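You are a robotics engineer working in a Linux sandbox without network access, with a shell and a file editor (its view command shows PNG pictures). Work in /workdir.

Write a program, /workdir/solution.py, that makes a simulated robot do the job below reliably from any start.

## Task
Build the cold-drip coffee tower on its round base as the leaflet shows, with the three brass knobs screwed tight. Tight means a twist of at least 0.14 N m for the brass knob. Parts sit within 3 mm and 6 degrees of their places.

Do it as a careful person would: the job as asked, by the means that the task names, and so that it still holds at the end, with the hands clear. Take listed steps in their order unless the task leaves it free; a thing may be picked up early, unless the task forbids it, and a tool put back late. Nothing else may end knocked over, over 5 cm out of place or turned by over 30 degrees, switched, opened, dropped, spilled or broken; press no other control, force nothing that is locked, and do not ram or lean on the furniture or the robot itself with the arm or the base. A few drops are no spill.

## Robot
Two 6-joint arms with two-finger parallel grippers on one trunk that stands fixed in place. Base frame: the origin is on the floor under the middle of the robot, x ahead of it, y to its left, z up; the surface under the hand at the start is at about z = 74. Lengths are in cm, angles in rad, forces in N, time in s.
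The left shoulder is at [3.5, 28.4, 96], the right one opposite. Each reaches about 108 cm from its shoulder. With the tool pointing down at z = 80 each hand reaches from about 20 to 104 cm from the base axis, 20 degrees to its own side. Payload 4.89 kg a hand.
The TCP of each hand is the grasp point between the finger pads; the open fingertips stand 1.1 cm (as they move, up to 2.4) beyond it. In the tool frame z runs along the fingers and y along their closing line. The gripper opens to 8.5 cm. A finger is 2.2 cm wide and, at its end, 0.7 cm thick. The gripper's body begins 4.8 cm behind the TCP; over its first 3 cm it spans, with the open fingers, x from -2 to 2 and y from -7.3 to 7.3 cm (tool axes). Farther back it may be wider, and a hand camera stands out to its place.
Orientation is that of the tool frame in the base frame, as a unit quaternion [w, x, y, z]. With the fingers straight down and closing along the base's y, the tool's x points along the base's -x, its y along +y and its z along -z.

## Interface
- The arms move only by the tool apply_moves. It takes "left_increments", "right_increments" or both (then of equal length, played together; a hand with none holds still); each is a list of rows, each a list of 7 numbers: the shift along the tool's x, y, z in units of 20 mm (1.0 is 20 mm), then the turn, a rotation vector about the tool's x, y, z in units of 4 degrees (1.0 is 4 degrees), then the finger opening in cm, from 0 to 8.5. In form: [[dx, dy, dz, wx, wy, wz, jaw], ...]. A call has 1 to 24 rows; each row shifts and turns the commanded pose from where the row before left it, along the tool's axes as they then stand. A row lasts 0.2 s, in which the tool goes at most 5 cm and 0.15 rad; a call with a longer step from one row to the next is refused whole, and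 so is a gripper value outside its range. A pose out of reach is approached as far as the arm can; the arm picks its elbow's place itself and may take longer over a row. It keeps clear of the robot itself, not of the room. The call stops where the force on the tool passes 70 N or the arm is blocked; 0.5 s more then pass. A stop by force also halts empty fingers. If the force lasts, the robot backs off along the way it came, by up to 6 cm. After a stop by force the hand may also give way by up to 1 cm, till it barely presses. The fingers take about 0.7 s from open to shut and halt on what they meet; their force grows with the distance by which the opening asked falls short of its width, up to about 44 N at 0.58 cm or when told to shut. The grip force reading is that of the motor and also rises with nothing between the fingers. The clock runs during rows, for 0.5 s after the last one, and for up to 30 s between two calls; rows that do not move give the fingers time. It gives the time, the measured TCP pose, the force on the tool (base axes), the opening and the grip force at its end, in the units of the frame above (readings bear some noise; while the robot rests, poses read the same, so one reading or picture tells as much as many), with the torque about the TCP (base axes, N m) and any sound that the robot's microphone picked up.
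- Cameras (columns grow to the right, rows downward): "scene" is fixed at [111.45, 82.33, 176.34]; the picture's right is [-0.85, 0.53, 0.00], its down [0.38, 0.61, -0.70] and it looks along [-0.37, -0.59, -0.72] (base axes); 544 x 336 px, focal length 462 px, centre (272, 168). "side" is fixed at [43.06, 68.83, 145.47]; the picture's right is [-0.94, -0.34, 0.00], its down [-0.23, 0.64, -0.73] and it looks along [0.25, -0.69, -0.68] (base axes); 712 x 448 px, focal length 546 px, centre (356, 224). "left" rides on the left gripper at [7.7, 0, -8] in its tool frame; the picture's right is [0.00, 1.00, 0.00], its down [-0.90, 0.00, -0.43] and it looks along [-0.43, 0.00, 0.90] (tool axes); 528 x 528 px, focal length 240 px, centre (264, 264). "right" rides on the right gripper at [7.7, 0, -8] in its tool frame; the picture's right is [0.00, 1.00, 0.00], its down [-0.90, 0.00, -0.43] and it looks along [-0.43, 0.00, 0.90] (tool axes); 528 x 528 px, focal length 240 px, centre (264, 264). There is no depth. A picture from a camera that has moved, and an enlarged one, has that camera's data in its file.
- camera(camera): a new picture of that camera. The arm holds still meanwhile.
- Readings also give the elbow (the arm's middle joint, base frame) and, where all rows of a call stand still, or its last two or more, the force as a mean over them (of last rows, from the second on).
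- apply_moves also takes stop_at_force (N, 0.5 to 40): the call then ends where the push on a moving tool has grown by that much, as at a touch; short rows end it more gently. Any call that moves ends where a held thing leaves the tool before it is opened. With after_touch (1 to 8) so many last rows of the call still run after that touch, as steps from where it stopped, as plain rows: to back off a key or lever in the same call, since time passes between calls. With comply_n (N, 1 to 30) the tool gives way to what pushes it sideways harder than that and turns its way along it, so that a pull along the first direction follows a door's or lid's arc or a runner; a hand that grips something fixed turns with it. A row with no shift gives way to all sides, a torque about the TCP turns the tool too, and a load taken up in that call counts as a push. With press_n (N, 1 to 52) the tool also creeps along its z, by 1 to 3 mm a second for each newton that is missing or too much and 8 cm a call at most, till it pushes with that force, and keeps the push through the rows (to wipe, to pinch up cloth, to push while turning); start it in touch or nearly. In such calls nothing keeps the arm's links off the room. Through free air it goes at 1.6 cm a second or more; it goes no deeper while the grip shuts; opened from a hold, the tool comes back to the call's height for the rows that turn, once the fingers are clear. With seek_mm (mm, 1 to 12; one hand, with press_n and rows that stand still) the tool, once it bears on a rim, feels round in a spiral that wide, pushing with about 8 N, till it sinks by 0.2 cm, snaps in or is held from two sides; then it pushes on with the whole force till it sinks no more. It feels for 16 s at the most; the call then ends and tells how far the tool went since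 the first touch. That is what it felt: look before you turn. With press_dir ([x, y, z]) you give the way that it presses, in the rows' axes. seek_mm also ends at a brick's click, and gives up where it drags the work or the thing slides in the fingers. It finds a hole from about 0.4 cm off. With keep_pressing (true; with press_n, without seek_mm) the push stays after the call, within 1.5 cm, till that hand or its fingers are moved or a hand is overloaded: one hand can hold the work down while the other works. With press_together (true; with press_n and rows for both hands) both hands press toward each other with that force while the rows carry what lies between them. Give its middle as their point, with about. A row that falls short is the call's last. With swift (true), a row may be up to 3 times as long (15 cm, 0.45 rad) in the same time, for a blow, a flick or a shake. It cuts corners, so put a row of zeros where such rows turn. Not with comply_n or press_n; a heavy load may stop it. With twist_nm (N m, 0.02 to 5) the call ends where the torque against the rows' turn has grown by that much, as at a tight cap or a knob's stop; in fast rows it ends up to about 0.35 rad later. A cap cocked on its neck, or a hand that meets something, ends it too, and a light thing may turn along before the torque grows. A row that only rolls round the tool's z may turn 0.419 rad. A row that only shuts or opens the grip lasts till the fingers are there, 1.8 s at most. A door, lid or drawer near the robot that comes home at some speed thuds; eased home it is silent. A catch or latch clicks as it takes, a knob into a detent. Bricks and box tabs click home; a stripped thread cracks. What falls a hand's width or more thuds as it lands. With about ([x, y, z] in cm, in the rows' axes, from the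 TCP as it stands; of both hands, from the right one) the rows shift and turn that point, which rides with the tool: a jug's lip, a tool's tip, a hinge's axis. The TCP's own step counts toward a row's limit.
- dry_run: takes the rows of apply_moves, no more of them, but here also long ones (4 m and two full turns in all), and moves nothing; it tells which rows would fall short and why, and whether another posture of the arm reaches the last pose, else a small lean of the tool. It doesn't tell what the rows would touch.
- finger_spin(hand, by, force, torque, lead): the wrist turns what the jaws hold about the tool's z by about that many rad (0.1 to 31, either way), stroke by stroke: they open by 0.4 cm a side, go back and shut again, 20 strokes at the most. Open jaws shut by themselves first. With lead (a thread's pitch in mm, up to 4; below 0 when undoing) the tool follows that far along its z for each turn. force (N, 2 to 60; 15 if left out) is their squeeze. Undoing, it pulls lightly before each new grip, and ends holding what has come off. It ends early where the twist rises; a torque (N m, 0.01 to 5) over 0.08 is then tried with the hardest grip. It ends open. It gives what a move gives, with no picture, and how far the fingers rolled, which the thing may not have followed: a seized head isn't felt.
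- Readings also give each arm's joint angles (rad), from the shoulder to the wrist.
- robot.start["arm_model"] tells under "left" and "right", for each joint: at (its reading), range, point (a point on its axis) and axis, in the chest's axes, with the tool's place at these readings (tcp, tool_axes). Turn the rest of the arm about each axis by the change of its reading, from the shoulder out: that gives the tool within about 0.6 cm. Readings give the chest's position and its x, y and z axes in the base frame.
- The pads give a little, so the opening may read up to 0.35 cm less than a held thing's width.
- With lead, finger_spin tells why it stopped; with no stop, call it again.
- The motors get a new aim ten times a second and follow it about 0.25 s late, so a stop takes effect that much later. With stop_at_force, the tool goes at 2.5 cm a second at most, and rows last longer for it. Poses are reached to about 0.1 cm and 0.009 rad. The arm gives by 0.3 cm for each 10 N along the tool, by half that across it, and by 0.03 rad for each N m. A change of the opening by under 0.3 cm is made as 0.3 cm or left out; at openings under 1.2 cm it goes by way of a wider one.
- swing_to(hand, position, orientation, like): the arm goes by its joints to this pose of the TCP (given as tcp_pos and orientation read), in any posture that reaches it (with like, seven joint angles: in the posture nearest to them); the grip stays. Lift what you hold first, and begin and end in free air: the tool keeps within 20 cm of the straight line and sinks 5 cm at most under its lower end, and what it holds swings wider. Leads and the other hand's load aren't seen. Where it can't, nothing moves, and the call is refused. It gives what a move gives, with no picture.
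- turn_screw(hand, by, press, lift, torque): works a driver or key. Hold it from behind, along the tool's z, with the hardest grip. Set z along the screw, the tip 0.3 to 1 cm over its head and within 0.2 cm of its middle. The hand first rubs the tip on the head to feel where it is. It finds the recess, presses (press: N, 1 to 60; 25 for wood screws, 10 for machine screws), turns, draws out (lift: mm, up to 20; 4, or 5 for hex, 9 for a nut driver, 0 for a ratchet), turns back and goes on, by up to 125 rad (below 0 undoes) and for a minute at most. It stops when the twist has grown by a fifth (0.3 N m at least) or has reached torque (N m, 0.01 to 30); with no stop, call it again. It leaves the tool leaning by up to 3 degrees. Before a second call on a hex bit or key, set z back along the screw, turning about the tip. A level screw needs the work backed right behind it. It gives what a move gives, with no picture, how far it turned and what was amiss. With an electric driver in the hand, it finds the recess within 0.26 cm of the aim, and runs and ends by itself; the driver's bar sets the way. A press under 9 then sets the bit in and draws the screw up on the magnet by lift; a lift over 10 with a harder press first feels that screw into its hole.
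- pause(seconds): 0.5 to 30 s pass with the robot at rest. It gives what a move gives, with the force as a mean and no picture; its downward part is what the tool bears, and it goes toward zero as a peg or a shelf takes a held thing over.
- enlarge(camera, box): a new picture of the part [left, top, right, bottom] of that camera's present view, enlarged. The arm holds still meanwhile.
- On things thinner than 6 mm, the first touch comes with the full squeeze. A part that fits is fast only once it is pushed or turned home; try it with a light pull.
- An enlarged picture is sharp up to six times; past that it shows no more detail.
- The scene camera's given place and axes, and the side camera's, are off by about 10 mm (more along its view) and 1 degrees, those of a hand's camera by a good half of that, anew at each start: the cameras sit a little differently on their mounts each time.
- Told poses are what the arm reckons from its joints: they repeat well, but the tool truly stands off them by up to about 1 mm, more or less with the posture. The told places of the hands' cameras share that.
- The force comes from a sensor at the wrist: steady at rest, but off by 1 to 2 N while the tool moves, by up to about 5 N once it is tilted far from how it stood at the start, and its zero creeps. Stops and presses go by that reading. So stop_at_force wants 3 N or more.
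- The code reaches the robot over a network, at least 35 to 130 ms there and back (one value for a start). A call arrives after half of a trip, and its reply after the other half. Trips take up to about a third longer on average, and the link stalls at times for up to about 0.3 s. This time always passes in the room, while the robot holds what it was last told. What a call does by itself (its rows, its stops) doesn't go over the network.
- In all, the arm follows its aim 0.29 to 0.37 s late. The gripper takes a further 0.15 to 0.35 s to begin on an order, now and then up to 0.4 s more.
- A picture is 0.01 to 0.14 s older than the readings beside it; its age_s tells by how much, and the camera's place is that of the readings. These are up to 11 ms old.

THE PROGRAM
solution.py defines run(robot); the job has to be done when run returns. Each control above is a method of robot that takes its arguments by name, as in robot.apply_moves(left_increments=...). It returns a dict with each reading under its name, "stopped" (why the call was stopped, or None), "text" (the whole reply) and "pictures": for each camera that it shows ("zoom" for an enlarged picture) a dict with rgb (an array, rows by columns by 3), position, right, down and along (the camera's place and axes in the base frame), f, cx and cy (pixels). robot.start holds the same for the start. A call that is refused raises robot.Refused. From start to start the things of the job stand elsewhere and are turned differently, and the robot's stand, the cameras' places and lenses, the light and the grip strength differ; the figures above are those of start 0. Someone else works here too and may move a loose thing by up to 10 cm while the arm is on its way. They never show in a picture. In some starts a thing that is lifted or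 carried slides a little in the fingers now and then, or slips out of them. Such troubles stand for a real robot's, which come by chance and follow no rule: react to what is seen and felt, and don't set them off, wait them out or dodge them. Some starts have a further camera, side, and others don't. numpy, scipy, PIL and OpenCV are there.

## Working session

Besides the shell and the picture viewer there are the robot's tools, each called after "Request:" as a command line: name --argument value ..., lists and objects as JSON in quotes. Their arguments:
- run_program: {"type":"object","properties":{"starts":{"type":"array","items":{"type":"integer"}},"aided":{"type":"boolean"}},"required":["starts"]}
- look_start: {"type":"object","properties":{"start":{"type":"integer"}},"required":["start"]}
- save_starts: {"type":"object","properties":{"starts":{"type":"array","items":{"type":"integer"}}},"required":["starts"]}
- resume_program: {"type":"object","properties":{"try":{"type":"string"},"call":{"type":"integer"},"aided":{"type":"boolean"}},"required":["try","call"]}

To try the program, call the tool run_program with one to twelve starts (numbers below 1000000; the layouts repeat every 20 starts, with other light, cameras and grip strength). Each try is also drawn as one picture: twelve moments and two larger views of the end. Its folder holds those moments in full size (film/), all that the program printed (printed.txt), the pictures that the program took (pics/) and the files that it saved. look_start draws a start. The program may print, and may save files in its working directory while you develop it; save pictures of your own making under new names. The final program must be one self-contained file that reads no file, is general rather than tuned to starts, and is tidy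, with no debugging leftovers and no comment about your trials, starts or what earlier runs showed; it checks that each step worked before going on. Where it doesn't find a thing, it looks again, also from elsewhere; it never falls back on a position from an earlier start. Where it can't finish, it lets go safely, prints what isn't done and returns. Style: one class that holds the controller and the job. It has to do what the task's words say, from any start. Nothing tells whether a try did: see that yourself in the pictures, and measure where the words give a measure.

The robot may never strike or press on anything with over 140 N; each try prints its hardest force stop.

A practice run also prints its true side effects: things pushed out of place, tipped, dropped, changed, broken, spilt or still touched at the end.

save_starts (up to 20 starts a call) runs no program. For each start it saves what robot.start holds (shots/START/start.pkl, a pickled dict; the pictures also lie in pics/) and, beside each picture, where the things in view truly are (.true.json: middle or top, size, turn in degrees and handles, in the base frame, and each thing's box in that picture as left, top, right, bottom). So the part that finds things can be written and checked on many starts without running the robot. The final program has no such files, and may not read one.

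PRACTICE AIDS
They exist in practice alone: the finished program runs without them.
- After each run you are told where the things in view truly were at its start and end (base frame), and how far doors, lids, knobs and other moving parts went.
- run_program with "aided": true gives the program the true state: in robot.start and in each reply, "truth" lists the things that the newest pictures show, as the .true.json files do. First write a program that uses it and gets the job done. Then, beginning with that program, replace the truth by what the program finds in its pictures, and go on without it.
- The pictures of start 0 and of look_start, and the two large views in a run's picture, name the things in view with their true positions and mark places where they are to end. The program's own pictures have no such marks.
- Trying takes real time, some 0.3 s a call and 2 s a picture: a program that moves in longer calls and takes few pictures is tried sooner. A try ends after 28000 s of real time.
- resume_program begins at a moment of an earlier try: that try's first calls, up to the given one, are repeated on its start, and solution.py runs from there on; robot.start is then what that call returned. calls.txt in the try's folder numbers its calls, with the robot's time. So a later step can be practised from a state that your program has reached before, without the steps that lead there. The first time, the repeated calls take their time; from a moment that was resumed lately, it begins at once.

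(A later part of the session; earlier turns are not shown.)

```bash
cd /workdir; python3 lg.py 015_start293 505 506 544 545 552 553 575 576 588 589 627 628 2>&1 | tail -1; sed -n '/^== flask #/,$p' runs/015_start288/log.txt | cut -c1-150 | head -50; tail -22 runs/015_start293/log.txt | grep -E "over|fit flask lid" | cut -c1-100
```

```text
KeyError: 627
== flask #641 t1348 right grade 15.9 pick [ 60.7 -37.7  83.3] lean [ 0. -0.] yaw -0 goal [76.6 -5.3 99.2] yaw 16
      fit flask [643] q0.55 d[ 0.01 -0.02  0.  ] r[-0. -0. -0.]
      fit flask [646] q0.44 d[-0.01  0.02  0.01] r[ 0. -0.  0.]
      gap 5.71 F[0.8, 1.2, 0.2]
      fit top shelf [652] q0.71 d[0.24 0.18 0.02] r[ 0. -0. -0.]
      fit top shelf [653] q0.87 d[-0.55  0.03  0.23] r[-0.  0.  0.]
      fit flask [652, 653] q0.52 d[-0.85 -0.78  1.04] r[-0.  0.  0.]
      fit top shelf [655] q0.73 d[-0.23 -0.09  0.02] r[ 0. -0. -0.]
      fit top shelf [656] q0.83 d[-0.27  0.13  0.29] r[-0.  0.  0.]
      fit flask [655, 656] q0.51 d[-0.04 -0.05 -0.14] r[ 0.1 -0.1  0. ]
   #658 apply_ {'stop_at_force': 5.0} z108.32 F[0.4, 0.8, -0.1] gap5.71 stopped in row 24  
      over seat -0.08
   #659 apply_ {'press_n': 12.0} z108.31 F[0.2, 0.9, 10.5] gap5.71  
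      release over seat -0.09
      fit top shelf [662] q0.69 d[0.37 0.26 0.02] r[ 0. -0. -0.]
      fit top shelf [663] q0.79 d[-0.73  0.38  0.26] r[-0. -0. -0.]
      fit flask [662, 663] q0.64 d[-0.03 -0.87 -1.47] r[-0.3  0.1  0. ]
      fit flask [662] q0.63 d[-0.53 -0.56  0.  ] r[-0.  0. -0.]
   CHECK flask q0.64 mm[ 0.31  1.16 -1.49] lean 0.4
== valve stem #665 t1394 left grade 11.6 pick [66.2 34.8 88. ] lean [ -0. -24.] yaw -12 goal [76.5 -5.3 99.9] yaw -24
      fit valve stem [667] q0.62 d[0.65 0.61 0.  ] r[ 0. -0. -0.]
      fit valve stem [670] q0.62 d[1.13 0.1  0.  ] r[ 0. -0.  0.]
      gap 1.20 F[-0.7, -0.3, 0.0]
      fit flask [676] q0.59 d[-0.39  1.29  0.  ] r[0. 0. 0.]
      fit flask [677] q0.53 d[ 0.91 -0.93 -1.94] r[-0. -0. -0.]
      fit valve stem [676, 677] q0.61 d[ 2.73 -0.86 -0.67] r[-0.1 -0.2  0. ]
      fit flask [679] q0.58 d[-0.32 -0.06  0.  ] r[0. 0. 0.]
      fit flask [680] q0.53 d[ 1.13 -1.36 -1.89] r[-0. -0. -0.]
      fit valve stem [679, 680] q0.67 d[-0.34 -0.04 -0.09] r[-0.   0.1 -0. ]
      over seat 4.53
      fit flask [683] q0.57 d[-0.44  0.18  0.  ] r[0. 0. 0.]
      fit flask [684] q0.54 d[ 1.45 -1.89 -1.9 ] r[-0. -0. -0.]
      fit valve stem [683, 684] q0.58 d[-0.89  0.82 -0.76] r[ 0.4  1.  -0. ]
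      fit flask [686] q0.54 d[-0.11  0.19 -0.  ] r[0. 0. 0.]
      fit flask [687] q0.54 d[ 1.65 -1.74 -1.96] r[-0. -0. -0.]
      fit valve stem [686, 687] q0.59 d[-0.13 -0.04 -0.48] r[ 0.   0.2 -0. ]
   #689 apply_ {'stop_at_force': 5.0} z116.52 F[0.2, -0.6, -0.1] gap1.15 stopped in row 14  
      over seat 3.01
      fit flask [691] q0.56 d[-0.11 -0.05 -0.  ] r[0. 0. 0.]
      fit flask [692] q0.53 d[ 1.62 -2.13 -1.91] r[ 0. -0. -0.]
      fit valve stem [691, 692] q0.59 d[-0.59 -0.28 -0.71] r[-0.   0.1 -0. ]
   #694 apply_ {'stop_at_force': 5.0} z116.51 F[-0.3, -0.6, -0.9] gap1.15 stopped in row 15  
      over seat 2.94
   #695 apply_ {'press_n': 12.0} z116.51 F[-0.6, -0.9, 11.5] gap1.15  
      fit flask [697] q0.57 d[-0.09  0.08 -0.  ] r[0. 0. 0.]
      fit flask [698] q0.55 d[ 1.71 -2.41 -1.89] r[ 0. -0. -0.]
      fit valve stem [697, 698] q0.58 d[0.36 0.02 0.94] r[-0.  -0.2  0. ]
      fit flask [700] q0.56 d[ 0.16 -0.05 -0.  ] r[0. 0. 0.]
      fit flask [701] q0.54 d[ 1.65 -1.97 -1.94] r[-0. -0. -0.]
      fit valve stem [700, 701] q0.59 d[ 0.32  0.27 -0.19] r[-0.1 -0.  -0. ]
    self.recover()
  File "solution.py", line 1393, in recover
```

View /workdir/v/a.png

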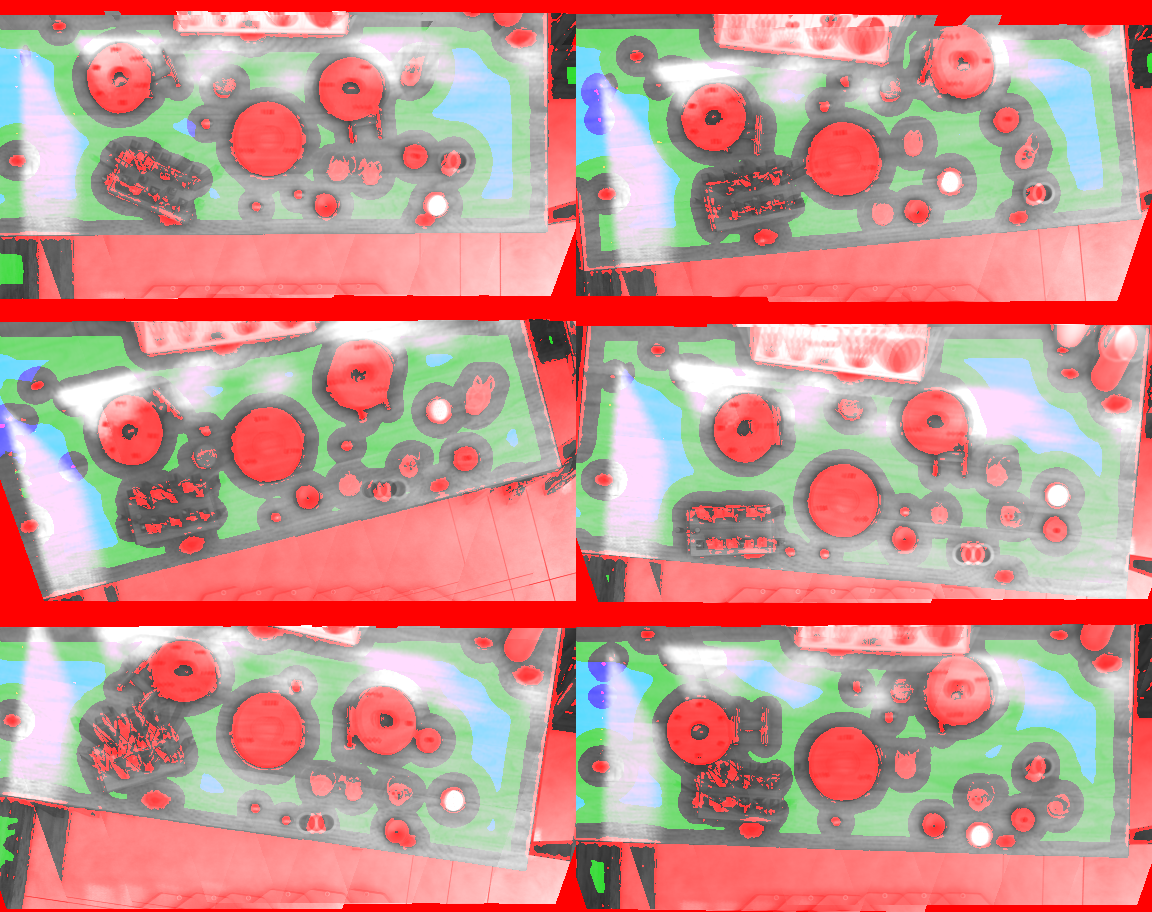

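```bash
cd /workdir; python3 lg.py 015_start293 505 506 544 545 552 553 565 566 575 576 588 589 2>&1 | tail -1
```

```text
(no output)
```

View /workdir/v/a.png

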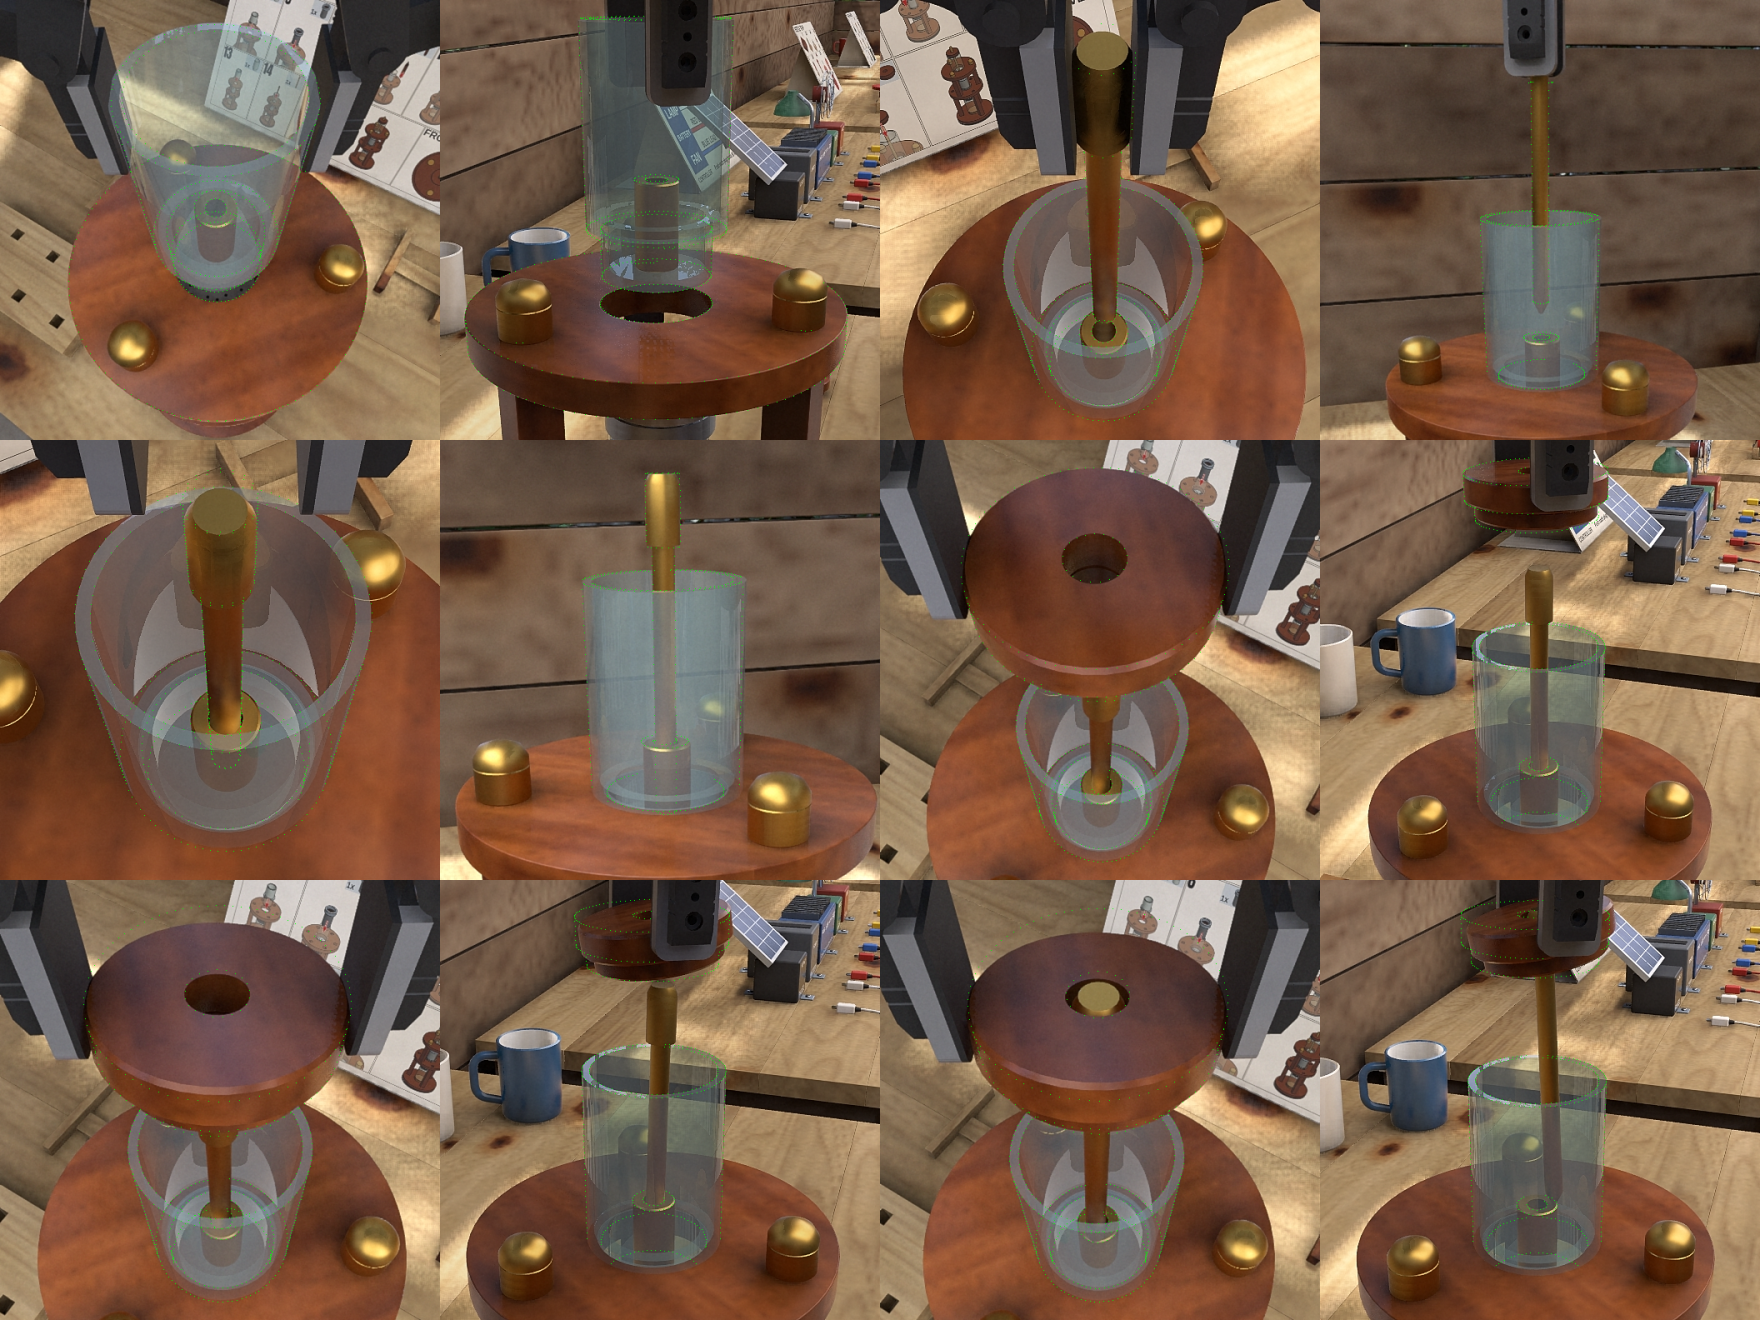

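```bash
cd /workdir; cat refine.py; python3 lg.py 015_start291 119 120 122 123 125 126 149 150 2>&1 | tail -1; sed -n '/^== long/,$p' runs/015_start291/log.txt | grep -v "fit base" | head -22 | cut -c1-140
```

```text
from lg import *
import sys
MODELS={
'base':(dict(R=8.8,r=2.96,h=2.4,b=2.0),lambda R,r,h,b:shape([(R,0,h)],bores=[(r,b,h)],circles=[(r,b)][:0],sockets=3)),
'coaster':(dict(R=2.9,h=1.2),lambda R,h:shape([(R,0,h)])),
'carafe':(dict(R=2.85,r=2.57,h=7.3),lambda R,r,h:shape([(R,0,h)],bores=[(r,.4,h)],glass=True)),
'funnel':(dict(r=2.5,s=.8,R=2.8,h=1.8),lambda r,s,R,h:shape([(r,0,s),(R,s,h)])),
'long post':(dict(t=.6,a=1.1,w=.99,b=13.7,h=14.65),lambda t,a,w,b,h:shape(squares=[(t,0,a),(w,a,b),(t,b,h)])),
'middle shelf':(dict(R=7.95,r=2.35,h=1.4),lambda R,r,h:shape([(R,0,h)],bores=[(r,0,h)],sockets=6)),
'top shelf':(dict(R=7.95,r=2.35,h=1.4),lambda R,r,h:shape([(R,0,h)],bores=[(r,0,h)],sockets=3)),
'brew cylinder':(dict(R=2.27,h=8.6,F=2.85,a=3.5,b=4.0,r=1.97,f=0.),lambda R,h,F,a,b,r,f:shape([(R,f,h),(F,a,b)],bores=[(r,.4,h)],glass=True)),
'basket':(dict(r=1.9,f=.2,a=5.6,R=2.5,h=6.7,i=1.85),lambda r,f,a,R,h,i:shape([(r,f,a),(R,a,h)],bores=[(i,5.4,h)])),
'shower disk':(dict(r=1.78,s=.75,R=2.5,h=1.6),lambda r,s,R,h:shape([(r,0,s),(R,s,h)])),
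'short post':(dict(t=.6,a=1.1,w=.99,b=10.6,c=11.55,s=.3,h=13.1),lambda t,a,w,b,c,s,h:shape([(s,c,h)],[(t,0,a),(w,a,b),(t,b,c)])),
'knob':(dict(R=1.0,h=1.27,d=1.0),lambda R,h,d:shape([(R,0,h)],dome=d)),
'flask':(dict(n=2.28,a=2.0,R=2.87,h=10.,r=2.57,t=.9,z=4.0,i=.45),lambda n,a,R,h,r,t,z,i:shape([(n,0,a),(R,a,h)],bores=[(r,2.4,h)],circles=[(t,z),(i,z)],glass=True)),
'valve stem':(dict(r=.4,f=.6,a=10.6,R=.6,h=13.),lambda r,f,a,R,h:shape([(r,f,a),(R,a,h)])),
'flask lid':(dict(r=2.5,s=.8,R=2.87,h=1.85,i=.7),lambda r,s,R,h,i:shape([(r,0,s),(R,s,h)],bores=[(i,0,h)])),
}
runs=sys.argv[1].split(','); names=sys.argv[2].split(',') if len(sys.argv)>2 else MODELS
for name in names:
    par,mk=MODELS[name]; keys=list(par); x0=np.array([par[k] for k in keys],float); x=x0.copy()
    E=[]
    for run in runs:
        for e in load(run)[0]:
            if e[0]=='fit' and e[2]==name and e[4][1]>0.35:
                for v in e[1]: E.append([view_of(run,v),e[4][0].copy(),[part_at(*t) for t in e[8]],np.zeros(3)])
    E=E[:40]
    if not E: continue
    for reach in (.25,.15,.1,.1,.07):
        rows=[];offs=[];ws=[]
        form=mk(*x)
        for k,(v,pose,scr,dr) in enumerate(E):
            P,al,ac=seen_edges(v,form,pose,scr)
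            if not len(P): continue
            off,st,ins=find_edges(v,P,al,ac,reach)
            J=np.zeros((len(P),len(x)+3*len(E)))
            for j in range(len(x)):
                y=x.copy(); y[j]+=1e-5; Q=seen_edges(v,mk(*y),pose,scr)[0]
                if len(Q)!=len(P): Q=Q[cdist(P,Q).argmin(1)]
                J[:,j]=np.clip(((Q-P)*ac).sum(1)/1e-5,-2,2)
            J[:,len(x)+3*k:len(x)+3*k+3]=ac
            rows.append(J);offs.append(off);ws.append(st)
        rows=np.vstack(rows);offs=np.concatenate(offs);ws=np.concatenate(ws)
        st=robust_step(rows,offs,ws,.4*reach,np.r_[[.1]*len(x),[.08,.08,.05]*len(E)],np.r_[x-x0,np.concatenate([e[3] for e in E])])
        x+=st[:len(x)]
        for k,e in enumerate(E): d=st[len(x)+3*k:][:3]; e[1][:3,3]+=d; e[3]+=d
    print(name,len(E),' '.join('%s %.2f>%.3f'%(k,a,b) for k,a,b in zip(keys,x0,x)),'q%.2f'%np.mean(ws*(abs(offs)<.04)),'dz %.2f'%np.mean([e[3][2] for e in E]))
KeyError: 120
== long post #106 t196 left grade 14.6 pick [55.2 15.7 89. ] lean [0. 0.] yaw -84 goal [71.6  5.4 75.3] yaw 63
      fit long post [108] q0.94 d[ 2.02 -0.17 -0.  ] r[-0.   0.   0.8]
      fit long post [111] q0.95 d[ 0.08 -0.05  0.  ] r[-0.   0.   0.2]
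      gap 2.00 F[0.4, -0.6, 0.5]
      fit long post [118, 119] q0.62 d[-1.35 -0.15  0.3 ] r[ 0.1 -0.1 -0. ]
      fit long post [121, 122] q0.62 d[-0.27 -1.12  1.41] r[ 0.1 -0.1 -0. ]
   #124 apply_ {'stop_at_force': 5.0} z89.39 F[0.2, -1.5, 0.1] gap2.00 stopped in row 12  
      over seat 1.13
      fit long post [126, 127] q0.60 d[-0.46 -0.21  0.16] r[-0.1  0.1 -0. ]
   #129 apply_ {'stop_at_force': 5.0} z89.53 F[0.7, -1.0, 0.0] gap2.00 stopped in row 11  
      over seat 1.29
      fit long post [131, 132] q0.58 d[-0.31 -0.8   0.16] r[-0.3  0.1 -0. ]
   #135 apply_ {'stop_at_force': 5.0} z89.53 F[0.8, -0.8, 0.1] gap2.00 stopped in row 11  
      over seat 1.31
      fit long post [137, 138] q0.60 d[-0.49 -0.38 -0.12] r[-0.3  0.1 -0. ]
   #141 apply_ {'stop_at_force': 5.0} z89.53 F[0.0, -0.1, 0.4] gap2.00 stopped in row 11  
      over seat 1.29
      fit long post [143, 144] q0.61 d[-0.62 -1.54 -0.43] r[-0.6  0.3 -0. ]
   #147 apply_ {'stop_at_force': 5.0} z89.52 F[0.0, -0.3, 0.5] gap2.00 stopped in row 12  
      over seat 1.24
      fit long post [149, 150] q0.62 d[-0.18  0.11 -0.11] r[ 0. -0. -0.]
   #153 apply_ {'stop_at_force': 5.0} z89.51 F[0.3, -0.6, 0.3] gap2.00 stopped in row 11  
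```

```bash
cd /workdir && ls && wc -l src/*.py dev.py
```

```text
__pycache__
build.sh
dev.py
dv.py
e1.py
e2.py
e3.py
e4.py
e5.py
lg.py
lib0.py
meas.py
mk.sh
mont.py
off.py
pics
refine.py
res.py
runs
shots
solution.py
src
start0
t1.py
t2.py
t3.py
t_all.py
t_ba.py
t_cal.py
t_det.py
t_m2.py
t_ortho.py
t_v.py
tools_m.py
v
   85 src/10_head.py
  112 src/20_shapes.py
  373 src/30_vision.py
  185 src/40_hand.py
  575 src/50_builder.py
  105 dev.py
 1435 total
```

```bash
cd /workdir && cat src/10_head.py src/20_shapes.py
```

```text
"""Builds the cold-drip coffee tower in the order of its leaflet.

Lengths are in cm and angles in rad. A pose is a 4 x 4 matrix. A part's own frame has its
origin in the middle of its underside and its z along its axis.
"""
from itertools import product
from types import SimpleNamespace as Record

import cv2
import numpy as np
from scipy.spatial.distance import cdist
from scipy.spatial.transform import Rotation

X, Y, Z = np.eye(3)
HANDS = ("left", "right")
OTHER = {"left": "right", "right": "left"}


# ---------------------------------------------------------------- poses

def turn(vector):
    return Rotation.from_rotvec(vector).as_matrix()


def turn_vector(matrix):
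    return Rotation.from_matrix(matrix[:3, :3]).as_rotvec()


def pose_of(place=(0, 0, 0), axes=np.eye(3)):
    pose = np.eye(4)
    pose[:3, :3], pose[:3, 3] = axes, place
    return pose


def upright(place, yaw=0.0):
    return pose_of(place, turn(Z * yaw))


def shifted(pose, shift):
    return pose_of(pose[:3, 3] + shift, pose[:3, :3])


def inverse(pose):
    return pose_of(-pose[:3, 3] @ pose[:3, :3], pose[:3, :3].T)


def carry(pose, points):
    return np.asarray(points, float) @ pose[:3, :3].T + pose[:3, 3]


def norm(vectors):
    return np.linalg.norm(vectors, axis=-1)


def unit(vectors):
    return vectors / np.maximum(norm(vectors), 1e-9)[..., None]


def wrap(angle, period=2 * np.pi):
    return (angle + period / 2) % period - period / 2


def bearing(vector):
    return np.arctan2(vector[1], vector[0])


def radial(angles):
    angles = np.asarray(angles, float)
    return np.stack([np.cos(angles), np.sin(angles), 0 * angles], -1)


def yaw_of(pose):
    return bearing(pose[:3, 0])


def lean_of(pose):
    return np.arccos(np.clip(pose[2, 2], -1, 1))


def through(points, places, weights=None):
    """The upright pose that takes points as near as can be to places."""
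    points, places = np.asarray(points, float), np.asarray(places, float)
    start, end = np.average(points, 0, weights), np.average(places, 0, weights)
    spokes = ((places - end) @ (1, 1j, 0)) * ((points - start) @ (1, -1j, 0))
    return upright(end, np.angle(np.average(spokes, 0, weights))) @ pose_of(-start)

# ---------------------------------------------------------------- the parts

SOCKET_RADIUS = 6.2     # of the circle on which the square sockets lie
SOCKET_HALF = 0.64
EDGE_STEP = 0.2         # between the points that sample an edge


def circle_edge(radius, z):
    angles = np.linspace(0, 2 * np.pi, int(np.clip(2 * np.pi * radius / EDGE_STEP, 16, 120)), False)
    return np.hstack([radius * radial(angles) + z * Z, radial(angles + np.pi / 2)])


def straight_edge(start, end):
    count = int(np.clip(norm(end - start) / EDGE_STEP, 3, 30))
    points = start + np.linspace(0, 1, count + 2)[1:-1, None] * (end - start)
    return np.hstack([points, np.tile(unit(end - start), (count, 1))])


def square_corners(half, middle, yaw=0.0):
    return middle + half * np.sqrt(2) * radial(yaw + np.pi / 4 + np.arange(4) * np.pi / 2)


def square_edge(half, middle, yaw=0.0):
    corners = square_corners(half, middle, yaw)
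    return np.vstack([straight_edge(corners[i - 1], corners[i]) for i in range(4)])


def socket_angles(count):
    return np.arange(count) * 2 * np.pi / count


def shape(rounds=(), squares=(), bores=(), circles=(), sockets=0, dome=0.0, glass=False, tint=(0, 0, 0)):
    """A part made of round and square pieces and bores, each (radius or half width, from z, to z).

    tint is how it differs from the table in brightness, redness and yellowness.
    """
    height = max(piece[2] for piece in (*rounds, *squares))
    edges = [circle_edge(r, z) for r, *ends in rounds for z in ends]
    edges += [circle_edge(r, top) for r, _, top in bores] + [circle_edge(r, z) for r, z in circles]
    for half, bottom, top in squares:
        edges += [square_edge(half, bottom * Z), square_edge(half, top * Z)]
        edges += [straight_edge(c + bottom * Z, c + top * Z) for c in square_corners(half, 0 * Z)]
    edges += [square_edge(SOCKET_HALF, SOCKET_RADIUS * radial(a) + height * Z, a) for a in socket_angles(sockets)]
    radius = max([piece[0] for piece in rounds] + [piece[0] * np.sqrt(2) for piece in squares])
    return Record(rounds=rounds, squares=squares, bores=bores, sockets=sockets, dome=dome, glass=glass,
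                  edges=np.vstack(edges), height=height + dome, radius=radius, tint=np.array(tint))


WOOD, GLASS, BRASS = (-0.6, 0.45, 0.05), (-0.05, -0.17, -0.2), (-0.3, 0.06, 0.55)
SHAPES = {
    "base": shape([(8.8, 0, 2.4)], bores=[(2.97, 2.0, 2.4)], sockets=3, tint=WOOD),
    "coaster": shape([(2.91, 0, 1.2)], tint=(0.0, 0.1, 0.08)),
    "carafe": shape([(2.89, 0, 7.3)], bores=[(2.58, 0.4, 7.3)], glass=True, tint=GLASS),
    "funnel": shape([(2.5, 0, 0.8), (2.86, 0.8, 1.85)], tint=(-0.8, -0.25, -0.5)),
    "long post": shape(squares=[(0.6, 0, 1.1), (0.97, 1.1, 13.62), (0.6, 13.62, 14.6)], tint=WOOD),
    "middle shelf": shape([(7.97, 0, 1.38)], bores=[(2.37, 0, 1.38)], sockets=6, tint=WOOD),
    "brew cylinder": shape([(2.29, 0, 8.5), (2.9, 3.55, 4.1)], bores=[(1.99, 0.4, 8.5)], glass=True, tint=GLASS),
    "basket": shape([(1.9, 0.2, 5.6), (2.5, 5.6, 6.7)], bores=[(1.85, 5.4, 6.7)], tint=(0.2, -0.28, -0.55)),
    "shower disk": shape([(1.74, 0, 0.75), (2.5, 0.75, 1.58)], tint=(0.5, -0.2, -0.38)),
    "short post": shape([(0.3, 11.6, 13.05)], [(0.6, 0, 1.1), (0.97, 1.1, 10.6), (0.6, 10.6, 11.55)], tint=WOOD),
    "top shelf": shape([(7.97, 0, 1.38)], bores=[(2.37, 0, 1.38)], sockets=3, tint=WOOD),
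    "knob": shape([(1.03, 0, 1.28)], dome=1.03, tint=BRASS),
    "flask": shape([(2.28, 0, 2.0), (2.87, 2.0, 10.0)], bores=[(2.57, 2.4, 10.0)],
                   circles=[(0.9, 4.0), (0.45, 4.0)], glass=True, tint=GLASS),
    "valve stem": shape([(0.4, 0.6, 10.6), (0.6, 10.6, 13.0)], tint=BRASS),
    "flask lid": shape([(2.5, 0, 0.8), (2.87, 0.8, 1.85)], bores=[(0.7, 0, 1.85)], tint=WOOD),
    "rack": shape(squares=[(6.3, 0, 3.0)]),
}
RACK = [(name, (u, v, 1.9)) for name, v in (("long post", -3), ("short post", 3)) for u in (-6, 0, 6)]
RACK.append(("valve stem", (10.2, 0, 0.6)))


def depth_in(form, points):
    """How deep points, in the part's frame, lie inside it; negative outside."""
    z, round_r, square_r = points[..., 2], norm(points[..., :2]), np.abs(points[..., :2]).max(-1)
    depth = np.full(z.shape, -np.inf)
    for pieces, r in ((form.rounds, round_r), (form.squares, square_r)):
        for size, bottom, top in pieces:
            depth = np.maximum(depth, np.minimum(size - r, np.minimum(z - bottom, top - z)))
    if form.dome:
        depth = np.maximum(depth, form.dome - norm(points - (form.height - form.dome) * Z))
    for size, bottom, _ in form.bores:
        depth = np.minimum(depth, np.maximum(round_r - size, bottom - z if bottom else -np.inf))
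    return depth


def outline(form, eye):
    """The edges (points and directions) that an eye sees of a part, all in the part's frame."""
    edges = [form.edges]
    for radius, bottom, top in form.rounds:
        if norm(eye[:2]) > 1.1 * radius:
            for side in radius * radial(bearing(eye) + np.array([-1, 1]) * np.arccos(radius / norm(eye[:2]))):
                edges.append(straight_edge(side + bottom * Z, side + top * Z))
    if form.dome:
        middle = (form.height - form.dome) * Z
        sight = unit(eye - middle)
        across = unit(np.cross(Z, sight))
        axes = np.array([across, np.cross(sight, across), sight])
        arc = circle_edge(form.dome, 0)
        arc = arc[arc[:, 1] > 0]
        edges.append(np.hstack([arc[:, :3] @ axes + middle, arc[:, 3:] @ axes]))
    edges = np.vstack(edges)
    if not form.glass:
        edges = edges[depth_in(form, sight_lines(edges[:, :3], eye)).max(1) < 0.01]
    return edges[:, :3], edges[:, 3:]


def sight_lines(points, eye):
    distances = np.concatenate([np.geomspace(0.06, 3, 16), np.arange(3.8, 24, 0.8)])
    return points[:, None] + np.minimum(distances, norm(eye - points)[:, None])[..., None] * unit(eye - points)[:, None]
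```

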